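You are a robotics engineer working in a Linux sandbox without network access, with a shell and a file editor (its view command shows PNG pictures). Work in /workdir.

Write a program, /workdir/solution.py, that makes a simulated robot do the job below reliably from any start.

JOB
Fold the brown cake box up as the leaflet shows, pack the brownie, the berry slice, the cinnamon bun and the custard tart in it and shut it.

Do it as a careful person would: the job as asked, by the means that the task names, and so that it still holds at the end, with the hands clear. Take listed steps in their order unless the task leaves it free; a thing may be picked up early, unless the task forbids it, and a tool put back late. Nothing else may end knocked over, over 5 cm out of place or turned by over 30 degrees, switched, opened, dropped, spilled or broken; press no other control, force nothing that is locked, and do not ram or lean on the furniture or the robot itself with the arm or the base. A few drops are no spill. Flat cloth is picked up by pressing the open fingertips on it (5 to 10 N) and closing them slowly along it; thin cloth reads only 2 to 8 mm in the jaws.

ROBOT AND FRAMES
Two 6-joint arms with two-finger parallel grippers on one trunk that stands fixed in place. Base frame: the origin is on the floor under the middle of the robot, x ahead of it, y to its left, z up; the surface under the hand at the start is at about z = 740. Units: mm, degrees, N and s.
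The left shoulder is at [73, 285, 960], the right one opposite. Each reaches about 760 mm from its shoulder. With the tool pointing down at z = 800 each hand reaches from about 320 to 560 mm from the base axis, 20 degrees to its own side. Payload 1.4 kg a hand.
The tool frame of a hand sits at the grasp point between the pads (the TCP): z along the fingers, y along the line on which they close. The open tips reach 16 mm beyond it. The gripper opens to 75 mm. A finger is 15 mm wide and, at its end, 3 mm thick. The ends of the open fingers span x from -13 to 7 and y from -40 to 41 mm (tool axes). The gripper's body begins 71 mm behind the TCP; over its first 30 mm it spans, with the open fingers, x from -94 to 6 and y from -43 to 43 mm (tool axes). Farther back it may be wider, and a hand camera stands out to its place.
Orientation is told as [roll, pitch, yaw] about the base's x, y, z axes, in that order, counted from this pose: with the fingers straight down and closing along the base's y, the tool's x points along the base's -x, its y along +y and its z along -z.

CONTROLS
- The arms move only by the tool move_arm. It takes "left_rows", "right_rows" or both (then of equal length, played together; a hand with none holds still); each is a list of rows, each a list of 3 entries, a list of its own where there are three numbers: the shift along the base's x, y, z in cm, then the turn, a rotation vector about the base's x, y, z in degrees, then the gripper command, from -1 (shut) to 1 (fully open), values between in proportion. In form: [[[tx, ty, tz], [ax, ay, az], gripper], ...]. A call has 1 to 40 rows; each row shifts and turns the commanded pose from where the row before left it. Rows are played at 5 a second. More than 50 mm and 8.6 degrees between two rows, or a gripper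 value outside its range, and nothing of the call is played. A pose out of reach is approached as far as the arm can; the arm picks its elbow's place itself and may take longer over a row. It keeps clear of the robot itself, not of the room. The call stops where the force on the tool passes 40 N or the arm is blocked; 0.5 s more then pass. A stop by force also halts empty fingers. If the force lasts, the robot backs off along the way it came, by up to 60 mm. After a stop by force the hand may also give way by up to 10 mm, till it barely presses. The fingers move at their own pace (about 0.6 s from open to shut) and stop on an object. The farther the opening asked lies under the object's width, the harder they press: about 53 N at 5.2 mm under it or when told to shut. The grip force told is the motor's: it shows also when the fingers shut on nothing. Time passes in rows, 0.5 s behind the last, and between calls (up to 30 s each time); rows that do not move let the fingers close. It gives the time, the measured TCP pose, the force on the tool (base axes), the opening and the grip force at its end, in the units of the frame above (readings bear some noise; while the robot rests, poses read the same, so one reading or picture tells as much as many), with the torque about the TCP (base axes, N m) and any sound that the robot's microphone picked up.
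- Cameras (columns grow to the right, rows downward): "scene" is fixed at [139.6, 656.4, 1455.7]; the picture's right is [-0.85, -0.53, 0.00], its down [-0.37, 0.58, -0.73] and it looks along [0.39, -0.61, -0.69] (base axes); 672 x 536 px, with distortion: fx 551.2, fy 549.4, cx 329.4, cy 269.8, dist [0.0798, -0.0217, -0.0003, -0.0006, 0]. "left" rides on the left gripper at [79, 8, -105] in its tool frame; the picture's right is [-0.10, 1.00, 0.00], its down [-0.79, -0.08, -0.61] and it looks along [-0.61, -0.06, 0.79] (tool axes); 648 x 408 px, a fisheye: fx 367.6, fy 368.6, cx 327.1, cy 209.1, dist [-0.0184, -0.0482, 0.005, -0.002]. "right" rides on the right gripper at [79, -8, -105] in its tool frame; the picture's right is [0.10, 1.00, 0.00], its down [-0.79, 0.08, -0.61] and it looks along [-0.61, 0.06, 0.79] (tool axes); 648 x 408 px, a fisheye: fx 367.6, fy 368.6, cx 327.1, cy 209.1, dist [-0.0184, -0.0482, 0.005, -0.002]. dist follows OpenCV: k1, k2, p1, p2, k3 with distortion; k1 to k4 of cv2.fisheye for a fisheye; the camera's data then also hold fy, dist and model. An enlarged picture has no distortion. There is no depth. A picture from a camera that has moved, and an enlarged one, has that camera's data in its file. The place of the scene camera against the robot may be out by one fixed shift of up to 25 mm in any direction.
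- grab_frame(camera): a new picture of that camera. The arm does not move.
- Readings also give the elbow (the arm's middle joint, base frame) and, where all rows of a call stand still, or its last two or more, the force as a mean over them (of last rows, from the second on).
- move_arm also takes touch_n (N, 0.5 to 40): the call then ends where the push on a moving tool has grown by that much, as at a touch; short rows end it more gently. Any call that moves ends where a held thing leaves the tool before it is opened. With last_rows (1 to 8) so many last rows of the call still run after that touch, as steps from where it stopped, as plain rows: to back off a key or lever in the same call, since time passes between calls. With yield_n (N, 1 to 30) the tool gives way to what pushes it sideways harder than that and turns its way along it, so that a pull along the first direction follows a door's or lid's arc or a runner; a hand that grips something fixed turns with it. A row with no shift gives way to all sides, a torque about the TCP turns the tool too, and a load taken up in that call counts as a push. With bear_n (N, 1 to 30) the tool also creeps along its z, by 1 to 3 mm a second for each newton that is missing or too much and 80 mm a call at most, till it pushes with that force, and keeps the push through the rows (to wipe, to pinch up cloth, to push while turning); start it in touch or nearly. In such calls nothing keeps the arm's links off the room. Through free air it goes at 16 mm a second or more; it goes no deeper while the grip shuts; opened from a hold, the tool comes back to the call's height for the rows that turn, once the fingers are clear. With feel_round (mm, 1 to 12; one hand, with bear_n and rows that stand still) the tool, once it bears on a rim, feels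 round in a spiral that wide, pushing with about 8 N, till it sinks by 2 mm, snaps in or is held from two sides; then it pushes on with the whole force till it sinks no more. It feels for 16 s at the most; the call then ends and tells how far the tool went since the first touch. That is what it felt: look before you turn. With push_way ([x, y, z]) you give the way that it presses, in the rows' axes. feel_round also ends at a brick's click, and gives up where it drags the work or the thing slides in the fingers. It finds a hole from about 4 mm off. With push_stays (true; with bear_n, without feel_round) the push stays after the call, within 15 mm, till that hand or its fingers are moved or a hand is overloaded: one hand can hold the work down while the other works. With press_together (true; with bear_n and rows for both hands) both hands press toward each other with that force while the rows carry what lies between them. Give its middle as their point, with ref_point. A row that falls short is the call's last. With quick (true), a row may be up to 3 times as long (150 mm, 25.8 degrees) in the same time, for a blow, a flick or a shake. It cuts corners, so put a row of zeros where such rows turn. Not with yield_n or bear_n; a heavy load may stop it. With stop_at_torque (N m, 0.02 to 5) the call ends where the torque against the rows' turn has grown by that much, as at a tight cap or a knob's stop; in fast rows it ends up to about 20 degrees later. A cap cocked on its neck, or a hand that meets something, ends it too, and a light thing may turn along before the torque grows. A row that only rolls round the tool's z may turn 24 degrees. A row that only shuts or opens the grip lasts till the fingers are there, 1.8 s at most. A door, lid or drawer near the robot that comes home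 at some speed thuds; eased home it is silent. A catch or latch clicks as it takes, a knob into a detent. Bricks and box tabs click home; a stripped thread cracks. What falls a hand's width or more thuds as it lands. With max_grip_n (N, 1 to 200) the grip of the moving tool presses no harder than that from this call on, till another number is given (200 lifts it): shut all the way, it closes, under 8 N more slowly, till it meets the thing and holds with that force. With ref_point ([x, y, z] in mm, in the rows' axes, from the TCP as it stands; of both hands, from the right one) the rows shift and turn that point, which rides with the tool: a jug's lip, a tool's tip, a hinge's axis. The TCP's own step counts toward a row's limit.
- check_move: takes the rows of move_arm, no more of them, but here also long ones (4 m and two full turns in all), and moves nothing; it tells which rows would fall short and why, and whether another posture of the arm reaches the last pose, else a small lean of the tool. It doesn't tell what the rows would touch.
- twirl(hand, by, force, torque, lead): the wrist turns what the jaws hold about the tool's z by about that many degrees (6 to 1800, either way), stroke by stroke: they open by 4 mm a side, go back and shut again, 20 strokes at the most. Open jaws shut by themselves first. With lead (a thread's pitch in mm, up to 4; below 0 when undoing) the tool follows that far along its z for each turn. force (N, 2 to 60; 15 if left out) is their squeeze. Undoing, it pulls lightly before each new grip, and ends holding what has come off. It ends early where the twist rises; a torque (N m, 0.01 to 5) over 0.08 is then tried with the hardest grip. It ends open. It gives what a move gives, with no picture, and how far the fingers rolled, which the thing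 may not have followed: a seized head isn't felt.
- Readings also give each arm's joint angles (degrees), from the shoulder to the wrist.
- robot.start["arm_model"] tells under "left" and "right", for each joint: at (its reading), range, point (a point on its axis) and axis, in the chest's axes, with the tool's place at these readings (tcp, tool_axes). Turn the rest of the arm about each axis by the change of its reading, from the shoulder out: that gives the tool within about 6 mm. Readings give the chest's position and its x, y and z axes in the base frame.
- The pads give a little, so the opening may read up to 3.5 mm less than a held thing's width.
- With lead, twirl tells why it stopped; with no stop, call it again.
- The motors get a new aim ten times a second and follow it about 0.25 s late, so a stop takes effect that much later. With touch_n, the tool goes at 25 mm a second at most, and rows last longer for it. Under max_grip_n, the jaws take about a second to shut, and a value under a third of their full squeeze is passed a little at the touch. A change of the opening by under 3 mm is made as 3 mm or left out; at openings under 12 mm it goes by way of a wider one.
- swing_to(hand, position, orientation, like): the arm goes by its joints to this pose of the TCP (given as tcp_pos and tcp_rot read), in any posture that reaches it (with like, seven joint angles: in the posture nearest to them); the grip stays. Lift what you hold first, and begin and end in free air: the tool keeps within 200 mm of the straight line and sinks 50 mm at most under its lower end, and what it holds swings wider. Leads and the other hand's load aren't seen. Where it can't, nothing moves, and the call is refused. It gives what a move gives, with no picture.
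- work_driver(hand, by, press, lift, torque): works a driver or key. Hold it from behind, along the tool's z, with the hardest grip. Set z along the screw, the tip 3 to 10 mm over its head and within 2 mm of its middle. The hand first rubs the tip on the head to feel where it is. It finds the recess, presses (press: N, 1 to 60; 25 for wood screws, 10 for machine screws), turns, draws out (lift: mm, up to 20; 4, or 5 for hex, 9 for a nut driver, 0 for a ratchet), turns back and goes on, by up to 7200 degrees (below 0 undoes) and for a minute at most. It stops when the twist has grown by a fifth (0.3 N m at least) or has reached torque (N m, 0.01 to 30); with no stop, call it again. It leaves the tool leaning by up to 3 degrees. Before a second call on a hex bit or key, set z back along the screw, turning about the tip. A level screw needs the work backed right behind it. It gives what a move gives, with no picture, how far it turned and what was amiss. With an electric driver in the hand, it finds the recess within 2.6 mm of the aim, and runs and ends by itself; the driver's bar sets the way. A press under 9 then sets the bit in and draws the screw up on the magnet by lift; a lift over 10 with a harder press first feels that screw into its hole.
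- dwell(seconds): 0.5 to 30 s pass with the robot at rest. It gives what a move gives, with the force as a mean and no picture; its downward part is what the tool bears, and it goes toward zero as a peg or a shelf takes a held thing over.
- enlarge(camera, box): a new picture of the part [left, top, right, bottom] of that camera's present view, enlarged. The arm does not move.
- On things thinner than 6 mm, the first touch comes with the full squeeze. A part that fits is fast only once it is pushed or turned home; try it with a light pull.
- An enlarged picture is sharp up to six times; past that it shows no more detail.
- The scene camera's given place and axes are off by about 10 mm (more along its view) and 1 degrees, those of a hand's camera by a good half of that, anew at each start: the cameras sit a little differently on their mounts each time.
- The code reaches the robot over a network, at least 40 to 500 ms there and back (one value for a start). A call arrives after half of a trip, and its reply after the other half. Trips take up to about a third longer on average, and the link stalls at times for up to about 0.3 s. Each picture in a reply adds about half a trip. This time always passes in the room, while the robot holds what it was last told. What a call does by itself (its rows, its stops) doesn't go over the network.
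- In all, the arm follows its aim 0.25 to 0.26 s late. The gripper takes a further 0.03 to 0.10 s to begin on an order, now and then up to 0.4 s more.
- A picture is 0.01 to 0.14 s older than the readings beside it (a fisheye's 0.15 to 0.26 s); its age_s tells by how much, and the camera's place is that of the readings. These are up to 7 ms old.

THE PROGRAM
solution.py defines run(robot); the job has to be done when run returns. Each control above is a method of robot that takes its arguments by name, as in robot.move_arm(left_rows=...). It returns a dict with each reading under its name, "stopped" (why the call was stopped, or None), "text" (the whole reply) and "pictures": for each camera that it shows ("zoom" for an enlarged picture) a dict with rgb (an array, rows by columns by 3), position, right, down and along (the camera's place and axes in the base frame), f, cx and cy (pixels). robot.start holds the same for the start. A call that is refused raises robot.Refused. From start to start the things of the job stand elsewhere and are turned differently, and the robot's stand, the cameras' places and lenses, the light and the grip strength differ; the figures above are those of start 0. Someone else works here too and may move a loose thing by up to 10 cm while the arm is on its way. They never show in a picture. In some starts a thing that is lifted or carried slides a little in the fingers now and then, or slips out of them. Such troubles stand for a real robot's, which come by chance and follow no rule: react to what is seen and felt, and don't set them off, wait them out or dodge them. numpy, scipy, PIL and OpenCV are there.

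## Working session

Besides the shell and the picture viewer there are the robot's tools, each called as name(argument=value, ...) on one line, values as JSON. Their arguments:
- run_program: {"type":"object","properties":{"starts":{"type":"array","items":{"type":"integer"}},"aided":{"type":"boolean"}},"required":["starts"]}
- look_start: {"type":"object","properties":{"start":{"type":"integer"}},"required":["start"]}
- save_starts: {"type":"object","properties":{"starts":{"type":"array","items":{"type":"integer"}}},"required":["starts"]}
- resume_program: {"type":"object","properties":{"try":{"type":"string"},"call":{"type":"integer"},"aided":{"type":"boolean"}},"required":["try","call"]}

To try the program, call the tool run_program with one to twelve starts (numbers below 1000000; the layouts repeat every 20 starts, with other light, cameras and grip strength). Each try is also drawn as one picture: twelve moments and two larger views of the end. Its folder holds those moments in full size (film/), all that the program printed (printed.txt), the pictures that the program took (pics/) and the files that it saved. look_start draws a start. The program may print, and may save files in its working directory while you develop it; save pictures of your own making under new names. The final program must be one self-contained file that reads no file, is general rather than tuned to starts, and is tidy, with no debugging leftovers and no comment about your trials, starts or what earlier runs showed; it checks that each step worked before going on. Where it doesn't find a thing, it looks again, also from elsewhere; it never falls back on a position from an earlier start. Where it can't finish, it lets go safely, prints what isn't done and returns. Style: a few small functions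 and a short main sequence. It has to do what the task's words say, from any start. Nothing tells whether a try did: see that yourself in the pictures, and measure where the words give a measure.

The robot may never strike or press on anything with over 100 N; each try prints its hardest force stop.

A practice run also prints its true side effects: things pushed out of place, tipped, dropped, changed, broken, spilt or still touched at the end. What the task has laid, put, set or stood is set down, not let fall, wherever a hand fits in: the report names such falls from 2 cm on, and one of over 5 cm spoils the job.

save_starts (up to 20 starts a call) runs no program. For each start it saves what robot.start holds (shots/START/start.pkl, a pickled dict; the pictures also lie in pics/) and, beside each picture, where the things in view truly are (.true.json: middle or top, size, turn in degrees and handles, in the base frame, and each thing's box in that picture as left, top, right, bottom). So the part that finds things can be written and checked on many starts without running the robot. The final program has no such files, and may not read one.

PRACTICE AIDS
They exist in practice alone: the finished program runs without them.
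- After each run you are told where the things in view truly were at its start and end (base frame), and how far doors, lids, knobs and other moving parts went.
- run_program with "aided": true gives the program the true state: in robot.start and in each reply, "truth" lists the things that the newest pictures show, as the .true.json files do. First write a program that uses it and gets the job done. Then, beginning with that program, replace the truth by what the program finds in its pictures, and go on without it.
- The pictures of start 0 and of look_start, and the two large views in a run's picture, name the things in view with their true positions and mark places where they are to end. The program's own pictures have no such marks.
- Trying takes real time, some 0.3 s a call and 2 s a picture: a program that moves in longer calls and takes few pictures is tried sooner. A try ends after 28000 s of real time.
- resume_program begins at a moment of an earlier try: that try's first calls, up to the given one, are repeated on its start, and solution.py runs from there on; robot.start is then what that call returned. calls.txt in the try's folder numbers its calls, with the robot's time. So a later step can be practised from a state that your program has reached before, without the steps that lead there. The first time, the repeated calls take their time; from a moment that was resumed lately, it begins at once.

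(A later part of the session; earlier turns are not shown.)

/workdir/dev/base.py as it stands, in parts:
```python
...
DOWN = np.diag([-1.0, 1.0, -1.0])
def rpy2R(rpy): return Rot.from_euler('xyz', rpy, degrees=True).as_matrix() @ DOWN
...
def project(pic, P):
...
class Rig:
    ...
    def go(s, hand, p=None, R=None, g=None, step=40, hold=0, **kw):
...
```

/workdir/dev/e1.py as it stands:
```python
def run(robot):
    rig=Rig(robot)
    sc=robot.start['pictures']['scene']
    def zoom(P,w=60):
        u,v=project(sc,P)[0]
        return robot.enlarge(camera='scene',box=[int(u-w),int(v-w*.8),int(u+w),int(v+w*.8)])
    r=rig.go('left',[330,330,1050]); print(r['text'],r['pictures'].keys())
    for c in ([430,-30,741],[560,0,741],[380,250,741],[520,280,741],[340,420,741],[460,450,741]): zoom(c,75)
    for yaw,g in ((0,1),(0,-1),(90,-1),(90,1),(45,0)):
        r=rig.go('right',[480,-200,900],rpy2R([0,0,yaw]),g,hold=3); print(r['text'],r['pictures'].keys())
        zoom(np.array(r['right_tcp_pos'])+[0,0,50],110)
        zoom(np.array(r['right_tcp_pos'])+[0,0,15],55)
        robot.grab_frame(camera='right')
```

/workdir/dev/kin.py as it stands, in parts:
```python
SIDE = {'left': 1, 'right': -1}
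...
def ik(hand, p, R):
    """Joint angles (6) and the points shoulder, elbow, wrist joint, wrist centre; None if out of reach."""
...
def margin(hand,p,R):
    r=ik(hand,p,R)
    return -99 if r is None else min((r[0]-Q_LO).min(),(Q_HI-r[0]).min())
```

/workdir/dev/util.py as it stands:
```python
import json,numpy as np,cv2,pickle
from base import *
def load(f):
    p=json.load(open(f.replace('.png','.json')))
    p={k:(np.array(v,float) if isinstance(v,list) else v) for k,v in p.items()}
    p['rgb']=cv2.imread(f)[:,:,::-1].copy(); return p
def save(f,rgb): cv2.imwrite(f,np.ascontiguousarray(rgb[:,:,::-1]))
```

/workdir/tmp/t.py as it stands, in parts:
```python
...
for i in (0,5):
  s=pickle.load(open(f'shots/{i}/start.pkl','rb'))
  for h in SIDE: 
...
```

```bash
cd /workdir; sed -i '/q\[2\] = 180 - q\[2\]/d' dev/kin.py; cat > dev/dbg.py <<'E'
SHORT={'left':'L','right':'R','front':'f','back':'b','ear':'e','side':'s','wall':'w','inner':'i','top':'t','lid':'l','wing':'W'}
def truth(r):
    return {t['name'].replace('brown cake box','').strip():t for t in r.get('truth',[])}
def tstr(r):
    T=truth(r); b=T.get('',{})
    return f"box {b.get('centre')} {b.get('yaw')} {b.get('tilt')} "+' '.join(f"{''.join(SHORT.get(w,w) for w in k.split())}={t['now']:.0f}" for k,t in T.items() if abs(t.get('now',0))>0.5)
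def say(r,h):
    print(h[0],r['clock'],np.round(r[h+'_tcp_pos'],1),np.round(r[h+'_tcp_rot']),'F',np.round(r[h+'_ft_force']),'w',r[h+'_width'],[l[:110] for l in r['text'].split('\n') if not l.startswith(('left_','right_','chest','clock')) and 'joints allow' not in l] or '',tstr(r))
def sync(rig,h):
    rig.cmd[h][0]=np.array(rig.last[h+'_tcp_pos'],float)
E
cat > dev/e2.py <<'E'
def run(robot):
    rig=Rig(robot)
    T=truth(robot.start)
    c=np.array(T['']['centre']);a=T['']['yaw'];c[2]=740
    Rb=Rot.from_euler('z',a,degrees=True).as_matrix()
    B=lambda u,v,z:c+Rb@[u,v,z]
    say(rig.go('left',B(0,170,120),rpy2R([0,-15,0]),1),'left')
    say(rig.go('left',B(0,170,35)),'left')
    r=robot.move_arm(left_rows=[[[0,0,0],[0,0,0],1]]*8,bear_n=12,push_stays=True); say(r,'left')
    say(rig.go('right',B(160,-40,120),rpy2R([0,0,a]),1),'right')
    robot.grab_frame(camera='right')
    say(rig.go('right',B(165,-40,40),g=-1),'right')
    say(rig.go('right',B(165,-40,0),touch_n=4,step=3),'right'); sync(rig,'right')
    robot.grab_frame(camera='right')
    z=rig.cmd['right'][0][2]-740
    for i,(u,dz) in enumerate(((152,0),(145,0),(139,0),(136,3),(134,8),(132,14),(127,22),(120,30),(110,32),(100,32),(92,32),(100,32),(130,32))):
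        say(rig.go('right',B(u,-40,z+dz),step=4),'right')
        if i%2==0: robot.grab_frame(camera='right')
    say(robot.dwell(seconds=20),'right')
E
cat dev/base.py dev/dbg.py dev/e2.py > solution.py
```

```text
(no output)
```

run_program(starts=[1], aided=true)

```text
start 1: the program ran to its end; ended at 51 s after 29 calls; force stops 0; side effects: cake box back is still touched; picture: runs/005_start1/film.png
truly, at the start (base frame, mm): brown cake box middle [342.0, 42.0, 741.0], turned 4.0 degrees; brownie middle [450.0, -200.0, 759.0], turned 31.0 degrees; brown cake box inside top [342.0, 44.0, 743.0], turned 4.0 degrees; berry slice middle [529.0, -158.0, 759.0], turned 25.0 degrees; cinnamon bun middle [495.0, -283.0, 761.0], turned 48.0 degrees; custard tart middle [572.0, -240.0, 759.0], turned 28.0 degrees; brown cake box back wall middle [334.0, 159.0, 741.0], turned to -0.0 degrees (shut 90.0, open 0.0); brown cake box left side middle [230.0, 34.0, 741.0], turned to -0.0 degrees (shut 90.0, open 0.0); brown cake box left back ear middle [222.0, 151.0, 741.0], turned to 0.0 degrees (shut 90.0, open 0.0); brown cake box right side middle [454.0, 50.0, 741.0], turned to 0.0 degrees (shut 90.0, open 0.0); brown cake box right back ear middle [445.0, 167.0, 741.0], turned to 0.0 degrees (shut 90.0, open 0.0); brown cake box front wall middle [351.0, -75.0, 741.0], turned to -0.0 degrees (shut 90.0, open 0.0); brown cake box lid middle [326.0, 271.0, 741.0], turned to 0.0 degrees (shut 90.0, open 0.0); brown cake box left front ear middle [239.0, -83.0, 741.0], turned to -0.0 degrees (shut 90.0, open 0.0); brown cake box wall top middle [353.0, -104.0, 741.0], turned to -0.0 degrees (shut 90.0, open 0.0); brown cake box right front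 ear middle [463.0, -67.0, 741.0], turned to -0.0 degrees (shut 90.0, open 0.0)
truly, at the end (base frame, mm): brown cake box middle [342.0, 42.0, 741.0], turned 4.0 degrees; brownie middle [450.0, -200.0, 759.0], turned 31.0 degrees; brown cake box inside top [342.0, 44.0, 743.0], turned 4.0 degrees; berry slice middle [529.0, -158.0, 759.0], turned 25.0 degrees; cinnamon bun middle [495.0, -283.0, 761.0], turned 48.0 degrees; custard tart middle [572.0, -240.0, 759.0], turned 28.0 degrees; brown cake box back wall middle [334.0, 159.0, 741.0], turned to -0.0 degrees (shut 90.0, open 0.0); brown cake box lid middle [326.0, 271.0, 742.0], turned to 0.1 degrees (shut 90.0, open 0.0); brown cake box right front ear middle [463.0, -67.0, 742.0], turned to -0.0 degrees (shut 90.0, open 0.0); brown cake box right side middle [454.0, 50.0, 741.0], turned to 0.0 degrees (shut 90.0, open 0.0); brown cake box right lid wing middle [427.0, 282.0, 742.0], turned to 0.0 degrees (shut 90.0, open 0.0); brown cake box right back ear middle [446.0, 167.0, 741.0], turned to 0.0 degrees (shut 90.0, open 0.0); brown cake box left lid wing middle [224.0, 267.0, 742.0], turned to 0.0 degrees (shut 90.0, open 0.0); brown cake box left back ear middle [222.0, 150.0, 741.0], turned to 0.0 degrees (shut 90.0, open 0.0); brown cake box front wall middle [351.0, -75.0, 741.0], turned to -0.0 degrees (shut 90.0, open 0.0); brown cake box wall top middle [353.0, -104.0, 741.0], turned to 0.0 degrees (shut 90.0, open 0.0)
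truly, parts that move: brown cake box back wall turns from 90 (shut) to 0 (open) degrees: -0 at the start, -0 to -0 on the way, -0 at the end; brown cake box left side turns from 90 (shut) to 0 (open) degrees: -0 at the start, -0 to -0 on the way, -0 at the end; brown cake box left back ear turns from 90 (shut) to 0 (open) degrees: 0 at the start, 0 to 0 on the way, 0 at the end; brown cake box right side turns from 90 (shut) to 0 (open) degrees: 0 at the start, 0 to 0 on the way, 0 at the end; brown cake box right back ear turns from 90 (shut) to 0 (open) degrees: 0 at the start, 0 to 0 on the way, 0 at the end; brown cake box front wall turns from 90 (shut) to 0 (open) degrees: -0 at the start, -0 to -0 on the way, -0 at the end; brown cake box lid turns from 90 (shut) to 0 (open) degrees: 0 at the start, 0 to 0.1 on the way, 0.1 at the end; brown cake box left front ear turns from 90 (shut) to 0 (open) degrees: -0 at the start, -0 to -0 on the way, -0 at the end
l 1.4 [330.3 212.9 860.4] [  0. -15.   0.] F [ 2. -1. -1.] w 75.0  box [342.0, 42.0, 741.0] 4.0 0 
l 2.6 [332.5 211.  776.7] [  0. -15.   0.] F [-1. -0.  1.] w 75.0  box [342.0, 42.0, 741.0] 4.0 0 
l 4.8 [334.7 210.9 760.8] [  0. -14.   0.] F [-4.  3. 15.] w 74.6  box [342.0, 42.0, 741.0] 4.0 0 
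r 7.0 [450.9 -57.4 900.8] [ 0. -0.  3.] F [1. 0. 1.] w 75.0 ['right hand out of reach, approached as far as the arm can: row 8 (row 8: joint 4 at its end (1 is at the shoul'] box [342.0, 42.0, 741.0] 4.0 0 
r 8.4 [455.1 -55.1 823.3] [ 0. -0.  3.] F [ 1. -1. -0.] w 0.0  box [342.0, 42.0, 741.0] 4.0 0 
r 11.8 [453.9 -53.2 783.6] [ 0. -0.  3.] F [ 1.  0. -0.] w 0.0  box [342.0, 42.0, 741.0] 4.0 0 
r 14.5 [475.  -23.  782.2] [ 1. -1.  3.] F [-1. -0.  0.] w 0.0 ["right hand out of reach, approached as far as the arm can: row 10 (row 10: the arm can't take that pose from t"] box [342.0, 42.0, 741.0] 4.0 0 
r 15.7 [465.7 -24.3 777.8] [ 0. -0.  3.] F [-0.  0. -1.] w 0.0  box [342.0, 42.0, 741.0] 4.0 0 
r 16.7 [460.2 -26.4 779.4] [ 0. -0.  3.] F [ 4.  2. -1.] w 0.0  box [342.0, 42.0, 741.0] 4.0 0 
r 17.9 [457.1 -26.1 782.4] [ 0. -0.  3.] F [ 3.  2. -1.] w 0.0  box [342.0, 42.0, 741.0] 4.0 0 
r 19.1 [454.8 -26.1 787.8] [ 0. -0.  3.] F [ 3.  2. -0.] w 0.0  box [342.0, 42.0, 741.0] 4.0 0 
r 20.2 [452.8 -25.9 793.6] [ 0. -0.  3.] F [ 4.  2. -1.] w 0.0  box [342.0, 42.0, 741.0] 4.0 0 
r 21.4 [447.4 -27.1 802.1] [ 0. -0.  3.] F [3. 1. 0.] w 0.0  box [342.0, 42.0, 741.0] 4.0 0 
r 22.8 [440.5 -28.  810. ] [ 0. -0.  3.] F [ 4.  3. -0.] w 0.0  box [342.0, 42.0, 741.0] 4.0 0 
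r 24.0 [430.1 -28.1 812.7] [ 0. -0.  3.] F [ 2.  2. -0.] w 0.0  box [342.0, 42.0, 741.0] 4.0 0 
r 25.4 [421.3 -28.9 812.7] [ 0. -0.  3.] F [ 3.  1. -1.] w 0.0  box [342.0, 42.0, 741.0] 4.0 0 
r 26.6 [413.  -29.5 812.6] [ 0. -0.  3.] F [ 3.  1. -0.] w 0.0  box [342.0, 42.0, 741.0] 4.0 0 
r 28.0 [420.3 -28.1 815.4] [ 1. -1.  3.] F [-3. -1. -0.] w 0.0  box [342.0, 42.0, 741.0] 4.0 0 
r 30.2 [450.9 -25.8 814.1] [ 1. -1.  3.] F [-3. -1. -0.] w 0.0  box [342.0, 42.0, 741.0] 4.0 0 
r 50.9 [450.9 -25.8 814.2] [ 1. -1.  3.] F [-3. -2. -0.] w 0.0  box [342.0, 42.0, 741.0] 4.0 0
```

```bash
cd /workdir; cat > tmp/maps.py <<'E'
import sys; sys.path.insert(0,'dev')
from util import *
S=0.36
y,x=np.meshgrid(np.arange(750,-600,-1/S),np.arange(1000,0,-1/S))
P=np.c_[x.ravel(),y.ravel(),740+0*x.ravel()]
ims=[]
for i in range(20):
    s=pickle.load(open(f'shots/{i}/start.pkl','rb'));p=s['pictures']['scene']
    q=project(p,P).reshape(x.shape+(2,)).astype(np.float32)
    im=cv2.remap(p['rgb'],q[...,0],q[...,1],cv2.INTER_AREA).copy()
    for X in range(100,1000,100): cv2.line(im,(0,int((1000-X)*S)),(2000,int((1000-X)*S)),(255,0,0) if X==300 else (90,90,255),1)
    for Y in (-300,0,300): cv2.line(im,(int((750-Y)*S),0),(int((750-Y)*S),2000),(90,90,255),1)
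    cv2.putText(im,str(i),(5,20),0,0.7,(255,255,0),2)
    ims.append(im)
save('tmp/a.png',np.vstack([np.hstack(ims[k*4:k*4+4]) for k in range(5)]))
E
python3 tmp/maps.py
```

```text
(no output)
```

View /workdir/tmp/a.png

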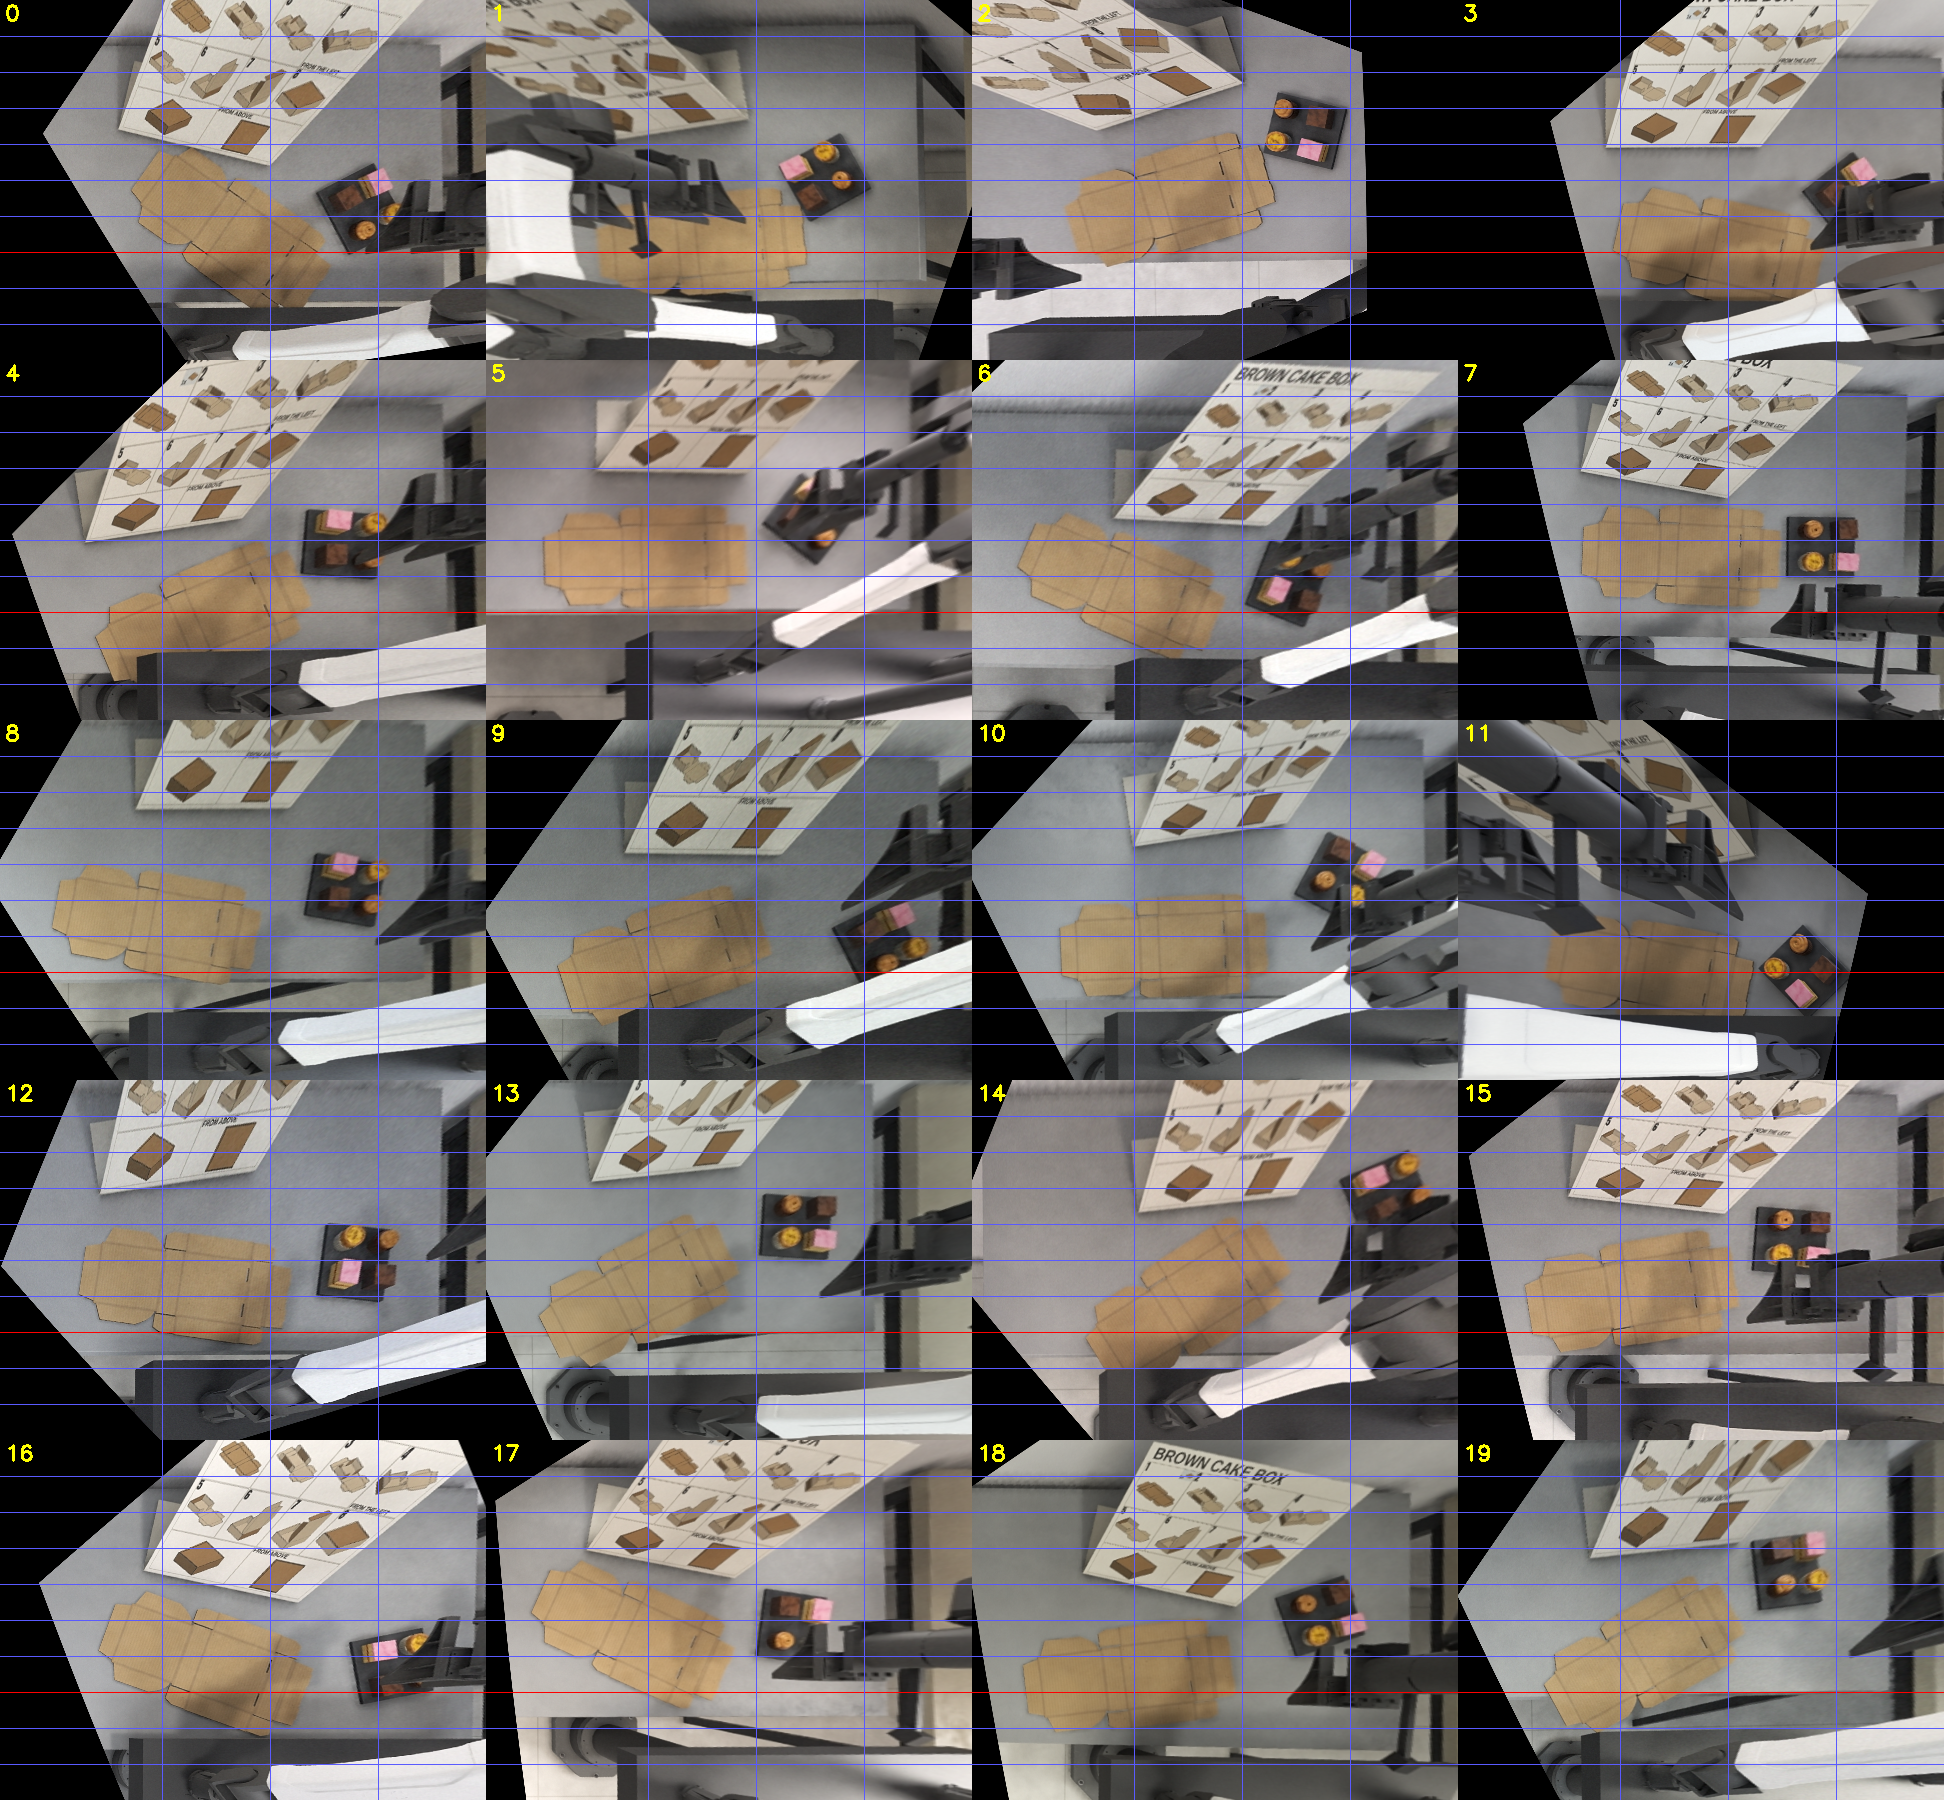

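```bash
cd /workdir; python3 - <<'E'
s=open('dev/e2.py').read()
s=s.replace("B(0,170,120)","B(0,200,120)").replace("B(0,170,35)","B(0,200,35)")
s=s.replace("(92,32),(100,32),(130,32)","(92,32),(100,32),(130,32),(80,30),(130,30),(70,30),(60,30),(130,30)")
open('dev/e2.py','w').write(s)
E
cat dev/base.py dev/dbg.py dev/e2.py > solution.py
```

```text
(no output)
```

run_program(starts=[3], aided=true)

```text
start 3: the program ran to its end; ended at 65 s after 36 calls; force stops 0; side effects: cake box lid is still touched; picture: runs/006_start3/film.png
truly, at the start (base frame, mm): brown cake box middle [283.0, -35.0, 741.0], turned -13.0 degrees; brownie middle [447.0, -247.0, 759.0], turned -48.0 degrees; brown cake box inside top [284.0, -34.0, 743.0], turned -13.0 degrees; berry slice middle [503.0, -316.0, 759.0], turned -54.0 degrees; cinnamon bun middle [374.0, -307.0, 761.0], turned -31.0 degrees; custard tart middle [430.0, -374.0, 759.0], turned -51.0 degrees; brown cake box left side middle [174.0, -11.0, 741.0], turned to 0.0 degrees (shut 90.0, open 0.0); brown cake box front wall middle [258.0, -150.0, 741.0], turned to -0.0 degrees (shut 90.0, open 0.0); brown cake box right side middle [393.0, -60.0, 741.0], turned to 0.0 degrees (shut 90.0, open 0.0); brown cake box back wall middle [309.0, 79.0, 741.0], turned to -0.0 degrees (shut 90.0, open 0.0); brown cake box wall top middle [251.0, -178.0, 741.0], turned to -0.0 degrees (shut 90.0, open 0.0); brown cake box inner wall middle [245.0, -206.0, 741.0], turned to 0.0 degrees (shut 90.0, open 0.0); brown cake box left front ear middle [148.0, -125.0, 741.0], turned to -0.0 degrees (shut 90.0, open 0.0); brown cake box right front ear middle [367.0, -174.0, 741.0], turned to -0.0 degrees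 (shut 90.0, open 0.0); brown cake box left back ear middle [200.0, 103.0, 741.0], turned to 0.0 degrees (shut 90.0, open 0.0); serving slate middle [439.0, -311.0, 744.0], turned -51.0 degrees
truly, at the end (base frame, mm): brown cake box middle [271.0, -32.0, 742.0], turned -16.0 degrees; brownie middle [447.0, -247.0, 759.0], turned -48.0 degrees; brown cake box inside top [271.0, -30.0, 743.0], turned -16.0 degrees; berry slice middle [503.0, -316.0, 759.0], turned -54.0 degrees; cinnamon bun middle [374.0, -307.0, 761.0], turned -31.0 degrees; custard tart middle [430.0, -374.0, 759.0], turned -51.0 degrees; brown cake box lid middle [335.0, 188.0, 741.0], turned to 0.3 degrees (shut 90.0, open 0.0); brown cake box right side middle [378.0, -64.0, 742.0], turned to 1.1 degrees (shut 90.0, open 0.0); brown cake box back wall middle [304.0, 81.0, 742.0], turned to -0.4 degrees (shut 90.0, open 0.0); brown cake box right front ear middle [345.0, -176.0, 742.0], turned to -0.2 degrees (shut 90.0, open 0.0); brown cake box right lid wing middle [434.0, 163.0, 742.0], turned to 0.1 degrees (shut 90.0, open 0.0); brown cake box left lid wing middle [239.0, 220.0, 742.0], turned to 0.1 degrees (shut 90.0, open 0.0); brown cake box lid flap middle [366.0, 291.0, 742.0], turned to 0.0 degrees (shut 90.0, open 0.0); brown cake box right back ear middle [411.0, 49.0, 743.0], turned to 1.1 degrees (shut 90.0, open 0.0); brown cake box left back ear middle [196.0, 112.0, 742.0], turned to 1.1 degrees (shut 90.0, open 0.0); brown cake box front wall middle [237.0, -144.0, 742.0], turned to -0.1 degrees (shut 90.0, open 0.0)
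truly, parts that move: brown cake box left side turns from 90 (shut) to 0 (open) degrees: 0 at the start, 0 to 0 on the way, -0 at the end; brown cake box front wall turns from 90 (shut) to 0 (open) degrees: -0 at the start, -0.1 to -0 on the way, -0.1 at the end; brown cake box right side turns from 90 (shut) to 0 (open) degrees: 0 at the start, 0 to 2.6 on the way, 1.1 at the end; brown cake box back wall turns from 90 (shut) to 0 (open) degrees: -0 at the start, -0.4 to 2.5 on the way, -0.4 at the end; brown cake box wall top turns from 90 (shut) to 0 (open) degrees: -0 at the start, -0 to -0 on the way, 0 at the end; brown cake box inner wall turns from 90 (shut) to 0 (open) degrees: 0 at the start, 0 to 0 on the way, -0 at the end; brown cake box left front ear turns from 90 (shut) to 0 (open) degrees: -0 at the start, -0 to -0 on the way, -0 at the end; brown cake box right front ear turns from 90 (shut) to 0 (open) degrees: -0 at the start, -0.2 to -0 on the way, -0.2 at the end
.  -0. -13.] F [-0. -0.  0.] w 0.0  box [283.0, -35.0, 742.0] -13.0 0 
r 11.7 [ 434.9 -110.6  757.5] [  0.   0. -13.] F [0. 0. 3.] w 0.0 ['stopped in row 11 (right hand): the force on the tool changed by as much as was asked; the commanded pose now '] box [283.0, -35.0, 742.0] -13.0 0 
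r 13.3 [ 431.7 -108.5  757.3] [  1.  -2. -13.] F [ 5. -1.  5.] w 0.0  box [283.0, -35.0, 742.0] -13.0 0 
r 14.5 [ 429.4 -107.9  757.2] [  1.  -3. -13.] F [ 5. -1.  7.] w 0.0  box [283.0, -35.0, 742.0] -13.0 0 
r 15.5 [ 425.9 -106.6  757.3] [  1.  -4. -13.] F [ 6. -1.  5.] w 0.0  box [283.0, -35.0, 742.0] -13.0 0 
r 16.7 [ 411.6 -105.7  758.2] [  0.  -1. -13.] F [ 4. -0.  2.] w 0.0  box [283.0, -35.0, 742.0] -13.0 0 
r 17.7 [ 410.9 -105.6  762.7] [  0.  -2. -13.] F [ 4.  0. -1.] w 0.0  box [283.0, -35.0, 745.0] -13.0 1 l=1 Rs=1
r 18.9 [ 410.7 -105.3  767.9] [  0.  -2. -13.] F [ 3. -1. -1.] w 0.0  box [283.0, -35.0, 748.0] -13.0 3 l=2 Rs=1
r 20.2 [ 410.  -104.4  775.7] [  0.  -3. -13.] F [ 6. -0. -2.] w 0.0  box [284.0, -35.0, 753.0] -13.0 5 l=4 Rs=2 bw=1 Rbe=1 Lbe=1
r 21.6 [ 407.4 -104.1  783.6] [  0.  -4. -13.] F [ 6. -2. -1.] w 0.0  box [282.0, -34.0, 759.0] -13.0 8 l=6 Rs=2 bw=2 Rbe=2 Lbe=2
r 22.8 [ 399.4 -105.1  785.1] [ -0.  -5. -13.] F [ 7. -3. -0.] w 0.0  box [276.0, -33.0, 760.0] -15.0 8 l=6 Rs=3 bw=2 Rbe=3 Lbe=3
r 24.2 [374.8 -98.5 787.3] [ -0.  -1. -13.] F [ 1.  1. -0.] w 0.0  box [271.0, -32.0, 742.0] -16.0 0 Rs=1 Rbe=1 Lbe=1
r 25.2 [364.1 -97.1 787.7] [ -0.   0. -13.] F [ 2.  1. -1.] w 0.0  box [271.0, -32.0, 742.0] -16.0 0 Rs=1 Rbe=1 Lbe=1
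r 26.4 [372.4 -97.4 789.1] [  0.  -0. -13.] F [-2. -1. -0.] w 0.0  box [271.0, -32.0, 742.0] -16.0 0 Rs=1 Rbe=1 Lbe=1
r 28.6 [ 402.6 -103.7  789.2] [  0.  -0. -13.] F [-2.  0.  0.] w 0.0  box [271.0, -32.0, 742.0] -16.0 0 Rs=1 Rbe=1 Lbe=1
r 32.0 [353.  -93.7 785.5] [ -0.   0. -13.] F [ 2.  1. -1.] w 0.0  box [271.0, -32.0, 742.0] -16.0 0 Rs=1 Rbe=1 Lbe=1
r 35.3 [ 402.6 -103.8  787.2] [  0.  -0. -13.] F [-2. -1.  0.] w 0.0  box [271.0, -32.0, 742.0] -16.0 0 Rs=1 Rbe=1 Lbe=1
r 39.1 [342.5 -91.7 785.6] [ -0.   0. -13.] F [2. 0. 0.] w 0.0  box [271.0, -32.0, 742.0] -16.0 0 Rs=1 Rbe=1
r 40.3 [333.5 -89.  785. ] [ -0.   0. -13.] F [ 2.  0. -0.] w 0.0  box [271.0, -32.0, 742.0] -16.0 0 Rs=1 Rbe=1
r 44.7 [ 403.  -104.3  787.3] [  0.  -0. -13.] F [-2. -1.  0.] w 0.0  box [271.0, -32.0, 742.0] -16.0 0 Rs=1 Rbe=1 Lbe=1
r 65.4 [ 403.1 -104.2  787.4] [  0.  -0. -13.] F [-2. -0.  1.] w 0.0  box [271.0, -32.0, 742.0] -16.0 0 Rs=1 Rbe=1 Lbe=1
```

```bash
cd /workdir; cat >> dev/kin.py <<'E'
def unit(v): return np.asarray(v, float) / np.linalg.norm(v)
def rotm(axis, deg): return Rot.from_rotvec(unit(axis) * deg, degrees=True).as_matrix()
def aim(heading, tilt, yaw):
    """Tool turned by yaw about the vertical, then leaning so that its fingers point toward heading."""
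    h = np.radians(heading)
    return rotm([np.sin(h), -np.cos(h), 0], tilt) @ rotm([0, 0, 1], yaw) @ DOWN
def hand_balls(hand, w):
    b = []
    for s in (-1, 1):
        y = s * w / 2
        b += [[0, y + s * 1.5, 12, 5], [-6, y + s * 2.5, 0, 9], [-8, y + s * 4, -18, 12], [-6, y + s * 9, -40, 14], [-30, y + s * 7, -38, 13],
              [-8, y + s * 11, -60, 16], [-38, y + s * 10, -60, 15], [-70, y + s * 8, -64, 14]]
        b += [[x, s * 28, -88, 24] for x in (-12, -45, -78)]
    b += [[-44, 0, z, 33] for z in (-115, -145, -170)] + [[-88, 0, -115, 22], [79, 8 * SIDE[hand], -108, 22], [45, 0, -125, 12], [12, 0, -135, 12]]
    return np.array(b, float)
def balls(hand, p, R, w=0):
    r = ik(hand, p, R)
    if r is None: return None
    S, E, J, W = r[1]; b = hand_balls(hand, w); b[:, :3] = b[:, :3] @ R.T + p
    d = unit(W - J); n = unit(np.cross([0, 0, 1], E + J - 2 * S)); up = np.cross(d, n)
    arm = [[*(W + 45 * up), 36], [*(W + 25 * up - 35 * d), 34], [*J, 40]] + [[*(E + (J - E) * t), 42] for t in (0, .2, .4, .6, .8)] + [[*(S + (E - S) * t), 42] for t in (.3, .55, .8)]
    return np.vstack([b, arm])
def gap(a, b):
    return (np.linalg.norm(a[:, None, :3] - b[None, :, :3], axis=2) - a[:, None, 3] - b[None, :, 3]).min()
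E
cat > tmp/t.py <<'E'
exec(open('dev/base.py').read()); exec(open('dev/kin.py').read())
np.set_printoptions(precision=1,suppress=True)
L=balls('left',np.array([317.1,110.6,758.1]),rpy2R([0,0,-40.5]))
for p,y in (([408.3,-78.7,918.1],59.5),([408.8,-76.4,893.9],59.8),([440.5,-37.7,891.4],60),([412.1,-41,921.8],60)):
    print(gap(L,balls('right',np.array(p),rpy2R([0,0,y]))))
c=np.array([283,-35,740.]);a=-13;Rb=rotm([0,0,1],a);B=lambda u,v,z:c+Rb@[u,v,z]
for hl,tl,yl in ((-90,35,-90),(-70,30,-70),(-60,30,0),(-60,30,-60)):
  pl,Rl=B(20,65,17),aim(hl,tl,yl)
  L=balls('left',pl,Rl)
  print(hl,tl,yl,ik('left',pl,Rl)[0],(L[2:,2]-L[2:,3]).min()-740)
  for hr,tr,yr in ((0,0,a),(a+90,20,a),(a+90,30,a),(a+90,20,a+90)):
    print('   ',hr,tr,yr,[(round(margin('right',B(u,-60,z),aim(hr,tr,yr))),round(gap(L,balls('right',B(u,-60,z),aim(hr,tr,yr))))) for u,z in((150,16),(90,50),(50,45))])
E
python3 tmp/t.py
```

```text
37.63872824157737
24.78404520987857
25.61226925219988
22.06296378213186
-90 35 -90 [ 40.1  30.5 126.2  -1.1  64.  -44.2] 2.1701754685320793
    0 0 -13 [(45, 82), (46, 56), (51, 43)]
    77 20 -13 [(63, 119), (58, 85), (48, 75)]
    77 30 -13 [(61, 132), (52, 99), (42, 90)]
    77 20 77 [(66, 56), (55, 32), (47, 23)]
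-70 30 -70 [ 44.1  29.5 127.1  -4.1  77.4 -22.9] 1.607695154586736
    0 0 -13 [(45, 70), (46, 55), (51, 33)]
    77 20 -13 [(63, 103), (58, 84), (48, 60)]
    77 30 -13 [(61, 119), (52, 96), (42, 74)]
    77 20 77 [(66, 54), (55, 27), (47, 5)]
-60 30 0 [ 38.   30.4 129.9  -8.5  79.2  40.7] 0.9581761017484496
    0 0 -13 [(45, 111), (46, 83), (51, 73)]
    77 20 -13 [(63, 137), (58, 114), (48, 104)]
    77 30 -13 [(61, 151), (52, 121), (42, 107)]
    77 20 77 [(66, 76), (55, 65), (47, 57)]
-60 30 -60 [ 45.3  29.  128.4  -6.6  82.7 -12.8] 1.607695154586736
    0 0 -13 [(45, 66), (46, 54), (51, 28)]
    77 20 -13 [(63, 99), (58, 79), (48, 56)]
    77 30 -13 [(61, 116), (52, 91), (42, 70)]
    77 20 77 [(66, 58), (55, 22), (47, 3)]
```

```bash
cd /workdir; cat > dev/e2.py <<'E'
def run(robot):
    rig=Rig(robot)
    T=truth(robot.start)
    c=np.array(T['']['centre']);a=T['']['yaw'];c[2]=740
    Rb=Rot.from_euler('z',a,degrees=True).as_matrix()
    B=lambda u,v,z:c+Rb@[u,v,z]
    rig.go('left',B(20,65,120),aim(-60,25,-60),-1)
    rig.go('left',B(20,65,35))
    r=robot.move_arm(left_rows=[[[0,0,0],[0,0,0],-1]]*8,bear_n=15,push_stays=True,push_way=[0,0,-1]); say(r,'left')
    rig.go('right',B(165,-60,120),aim(a+90,15,a),-1)
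    rig.go('right',B(165,-60,35))
    say(rig.go('right',B(165,-60,0),touch_n=3,step=3),'right'); sync(rig,'right')
    robot.grab_frame(camera='right')
    z=rig.cmd['right'][0][2]-740+1
    for i,(u,dz) in enumerate(((145,0),(136,0),(133,4),(131,10),(129,17),(124,24),(112,28),(130,22),(150,22),(130,12),(110,28),(95,30),(120,30),(85,30),(120,30),(70,30),(120,30),(55,30),(120,30))):
        say(rig.go('right',B(u,-60,z+dz),step=5),'right')
        if i in(5,11,15): robot.grab_frame(camera='right')
    for k in (2,5,10,30): say(robot.dwell(seconds=k),'right')
    robot.grab_frame(camera='right')
E
cat dev/base.py dev/kin.py dev/dbg.py dev/e2.py > solution.py
```

```text
(no output)
```

run_program(starts=[3], aided=true)

```text
start 3: the program ran to its end; ended at 95 s after 34 calls; force stops 0; side effects: cake box is still touched; picture: runs/007_start3/film.png
truly, at the start (base frame, mm): brown cake box middle [283.0, -35.0, 741.0], turned -13.0 degrees; brownie middle [447.0, -247.0, 759.0], turned -48.0 degrees; brown cake box inside top [284.0, -34.0, 743.0], turned -13.0 degrees; berry slice middle [503.0, -316.0, 759.0], turned -54.0 degrees; cinnamon bun middle [374.0, -307.0, 761.0], turned -31.0 degrees; custard tart middle [430.0, -374.0, 759.0], turned -51.0 degrees; brown cake box left side middle [174.0, -11.0, 741.0], turned to 0.0 degrees (shut 90.0, open 0.0); brown cake box front wall middle [258.0, -150.0, 741.0], turned to -0.0 degrees (shut 90.0, open 0.0); brown cake box right side middle [393.0, -60.0, 741.0], turned to 0.0 degrees (shut 90.0, open 0.0); brown cake box back wall middle [309.0, 79.0, 741.0], turned to -0.0 degrees (shut 90.0, open 0.0); brown cake box wall top middle [251.0, -178.0, 741.0], turned to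 -0.0 degrees (shut 90.0, open 0.0); brown cake box inner wall middle [245.0, -206.0, 741.0], turned to 0.0 degrees (shut 90.0, open 0.0); brown cake box left front ear middle [148.0, -125.0, 741.0], turned to -0.0 degrees (shut 90.0, open 0.0); brown cake box right front ear middle [367.0, -174.0, 741.0], turned to -0.0 degrees (shut 90.0, open 0.0); brown cake box left back ear middle [200.0, 103.0, 741.0], turned to 0.0 degrees (shut 90.0, open 0.0); serving slate middle [439.0, -311.0, 744.0], turned -51.0 degrees
truly, at the end (base frame, mm): brown cake box middle [286.0, -38.0, 741.0], turned -13.0 degrees; brownie middle [447.0, -247.0, 759.0], turned -48.0 degrees; brown cake box inside top [286.0, -36.0, 743.0], turned -13.0 degrees; berry slice middle [503.0, -316.0, 759.0], turned -54.0 degrees; cinnamon bun middle [374.0, -307.0, 761.0], turned -31.0 degrees; custard tart middle [430.0, -374.0, 759.0], turned -51.0 degrees; brown cake box back wall middle [312.0, 76.0, 741.0], turned to 0.0 degrees (shut 90.0, open 0.0); brown cake box right side middle [395.0, -63.0, 742.0], turned to 0.3 degrees (shut 90.0, open 0.0); brown cake box right front ear middle [368.0, -178.0, 742.0], turned to -0.0 degrees (shut 90.0, open 0.0); brown cake box right back ear middle [421.0, 50.0, 742.0], turned to 0.5 degrees (shut 90.0, open 0.0); brown cake box left back ear middle [203.0, 101.0, 742.0], turned to 0.9 degrees (shut 90.0, open 0.0); brown cake box front wall middle [259.0, -152.0, 742.0], turned to 0.6 degrees (shut 90.0, open 0.0); brown cake box lid middle [338.0, 185.0, 742.0], turned to -0.0 degrees (shut 90.0, open 0.0); brown cake box wall top middle [253.0, -180.0, 742.0], turned to -0.1 degrees (shut 90.0, open 0.0); brown cake box left side middle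 [177.0, -13.0, 742.0], turned to 0.0 degrees (shut 90.0, open 0.0); brown cake box inner wall middle [246.0, -208.0, 742.0], turned to -0.0 degrees (shut 90.0, open 0.0)
truly, parts that move: brown cake box left side turns from 90 (shut) to 0 (open) degrees: 0 at the start, 0 to 0 on the way, 0 at the end; brown cake box front wall turns from 90 (shut) to 0 (open) degrees: -0 at the start, -0 to 0.6 on the way, 0.6 at the end; brown cake box right side turns from 90 (shut) to 0 (open) degrees: 0 at the start, 0 to 6.1 on the way, 0.3 at the end; brown cake box back wall turns from 90 (shut) to 0 (open) degrees: -0 at the start, -0 to 0.5 on the way, 0 at the end; brown cake box wall top turns from 90 (shut) to 0 (open) degrees: -0 at the start, -0.1 to -0 on the way, -0.1 at the end; brown cake box inner wall turns from 90 (shut) to 0 (open) degrees: 0 at the start, 0 to 0 on the way, -0 at the end; brown cake box left front ear turns from 90 (shut) to 0 (open) degrees: -0 at the start, -0 to -0 on the way, -0 at the end; brown cake box right front ear turns from 90 (shut) to 0 (open) degrees: -0 at the start, -0 to -0 on the way, -0 at the end
14.1 [ 411.3 -124.3  758.4] [ 15.  -2. -13.] F [ 5. -1.  4.] w 0.0  box [284.0, -36.0, 741.0] -13.0 0 
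r 14.9 [ 408.3 -124.4  760.7] [ 15.  -2. -13.] F [ 3. -1. -1.] w 0.0  box [284.0, -36.0, 741.0] -13.0 0 Rs=2
r 16.0 [ 407.4 -124.3  765.9] [ 15.  -2. -13.] F [ 4. -2. -3.] w 0.0  box [284.0, -36.0, 742.0] -13.0 1 Rs=6
r 17.0 [ 396.4 -123.2  773.5] [ 14.  -0. -12.] F [ 1.  1. -1.] w 0.0  box [284.0, -36.0, 741.0] -13.0 0 Lbe=1 fw=1
r 18.0 [ 391.2 -121.1  781.3] [ 15.  -0. -13.] F [2. 0. 0.] w 0.0  box [284.0, -36.0, 741.0] -13.0 0 Lbe=1 fw=1
r 19.5 [ 378.  -119.2  785.5] [ 14.   0. -13.] F [2. 1. 0.] w 0.0  box [284.0, -36.0, 741.0] -13.0 0 fw=1 Lbe=1
r 20.9 [ 397.4 -122.3  781.1] [ 15.  -0. -13.] F [-2. -1. -0.] w 0.0  box [284.0, -36.0, 741.0] -13.0 0 Lbe=1 fw=1
r 22.3 [ 417.  -126.5  781.2] [ 15.  -0. -13.] F [-2. -1. -0.] w 0.0  box [284.0, -36.0, 741.0] -13.0 0 Lbe=1 fw=1
r 23.9 [ 395.7 -122.7  769.7] [ 15.   0. -13.] F [ 2. -0. -0.] w 0.0  box [284.0, -36.0, 741.0] -13.0 0 Lbe=1 fw=1
r 25.8 [ 377.5 -117.1  785.8] [ 15.   0. -13.] F [ 1. -0. -1.] w 0.0  box [284.0, -36.0, 741.0] -13.0 0 fw=1 Lbe=1
r 27.2 [ 360.9 -113.8  788. ] [ 15.   0. -13.] F [ 2.  0. -0.] w 0.0  box [284.0, -36.0, 741.0] -13.0 0 fw=1 Lbe=1
r 29.0 [ 386.4 -119.   789.4] [ 15.  -0. -13.] F [-2. -1. -0.] w 0.0  box [284.0, -36.0, 741.0] -13.0 0 Lbe=1 fw=1
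r 31.0 [ 351.5 -111.9  789.2] [ 15.   0. -13.] F [ 1. -0. -1.] w 0.0  box [284.0, -36.0, 741.0] -13.0 0 fw=1 Lbe=1
r 33.0 [ 386.7 -119.7  789.2] [ 15.  -0. -13.] F [-3. -2.  1.] w 0.0  box [284.0, -36.0, 741.0] -13.0 0 Lbe=1 fw=1
r 35.9 [ 336.9 -108.5  788.9] [ 15.   0. -13.] F [-0.  0. -0.] w 0.0  box [284.0, -36.0, 741.0] -13.0 0 fw=1 Lbe=1
r 38.9 [ 388.  -119.5  789.3] [ 15.  -0. -13.] F [-1.  1. -0.] w 0.0  box [284.0, -36.0, 741.0] -13.0 0 Lbe=1 fw=1
r 42.1 [ 321.5 -105.2  788.8] [ 15.   0. -13.] F [ 2. -0.  0.] w 0.0  box [284.0, -37.0, 741.0] -13.0 0 fw=1 Lbe=1
r 45.3 [ 387.9 -119.7  789.9] [ 15.  -0. -13.] F [-1.  1.  0.] w 0.0  box [284.0, -37.0, 741.0] -13.0 0 Lbe=1 fw=1
r 47.9 [ 387.9 -119.8  789.8] [ 15.  -0. -13.] F [-1.  0.  1.] w 0.0  box [284.0, -37.0, 741.0] -13.0 0 Lbe=1 fw=1
r 53.5 [ 387.9 -119.8  789.8] [ 15.  -0. -13.] F [-0.  0.  1.] w 0.0  box [285.0, -37.0, 741.0] -13.0 0 Lbe=1 fw=1
r 64.2 [ 387.9 -119.8  789.8] [ 15.  -0. -13.] F [-0.  0.  0.] w 0.0  box [285.0, -37.0, 741.0] -13.0 0 Lbe=1 fw=1
r 94.8 [ 387.9 -119.8  789.8] [ 15.  -0. -13.] F [-0.  1.  0.] w 0.0  box [286.0, -38.0, 741.0] -13.0 0 Lbe=1 fw=1
```

```bash
cd /workdir; cat > dev/e2.py <<'E'
def run(robot):
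    rig=Rig(robot)
    T=truth(robot.start)
    c=np.array(T['']['centre']);a=T['']['yaw'];c[2]=740
    Rb=Rot.from_euler('z',a,degrees=True).as_matrix()
    B=lambda u,v,z:c+Rb@[u,v,z]
    rig.go('left',B(20,45,120),aim(-60,25,-60),-1)
    rig.go('left',B(20,45,35))
    r=robot.move_arm(left_rows=[[[0,0,0],[0,0,0],-1]]*8,bear_n=20,push_stays=True,push_way=[0,0,-1]); say(r,'left')
    R=rotm(Rb@[0,1,0],12)@aim(a+90,18,a)
    rig.go('right',B(165,-60,100),R,-1)
    rig.go('right',B(165,-60,35))
    rig.go('right',B(165,-60,0),touch_n=3,step=3); sync(rig,'right')
    z=rig.cmd['right'][0][2]-740+1
    def go(u,dz,show=True):
        r=rig.go('right',B(u,-60,z+dz),step=5); p=(np.array(r['right_tcp_pos'])-c)@Rb
        if show: print((u,dz),np.round(p[[0,2]]-[0,z],1),np.round(r['right_mean force'] if 'right_mean force' in r else r['right_ft_force']),np.round(r['right_tcp_rot']),tstr(r))
    robot.grab_frame(camera='right')
    for u,dz in ((145,0),(130,0),(120,0),(119,5),(118,11),(116,18),(112,26),(105,32),(135,20),(160,10)): go(u,dz)
    robot.grab_frame(camera='right')
    for u,dz in ((135,4),(110,25),(95,30),(140,25),(120,25),(80,30),(125,30),(65,30),(125,30),(50,30),(125,30),(30,25),(125,30)): go(u,dz)
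    for k in (2,5,10,30): print(tstr(robot.dwell(seconds=k)))
    robot.grab_frame(camera='right')
E
cat dev/base.py dev/kin.py dev/dbg.py dev/e2.py > solution.py
```

```text
(no output)
```

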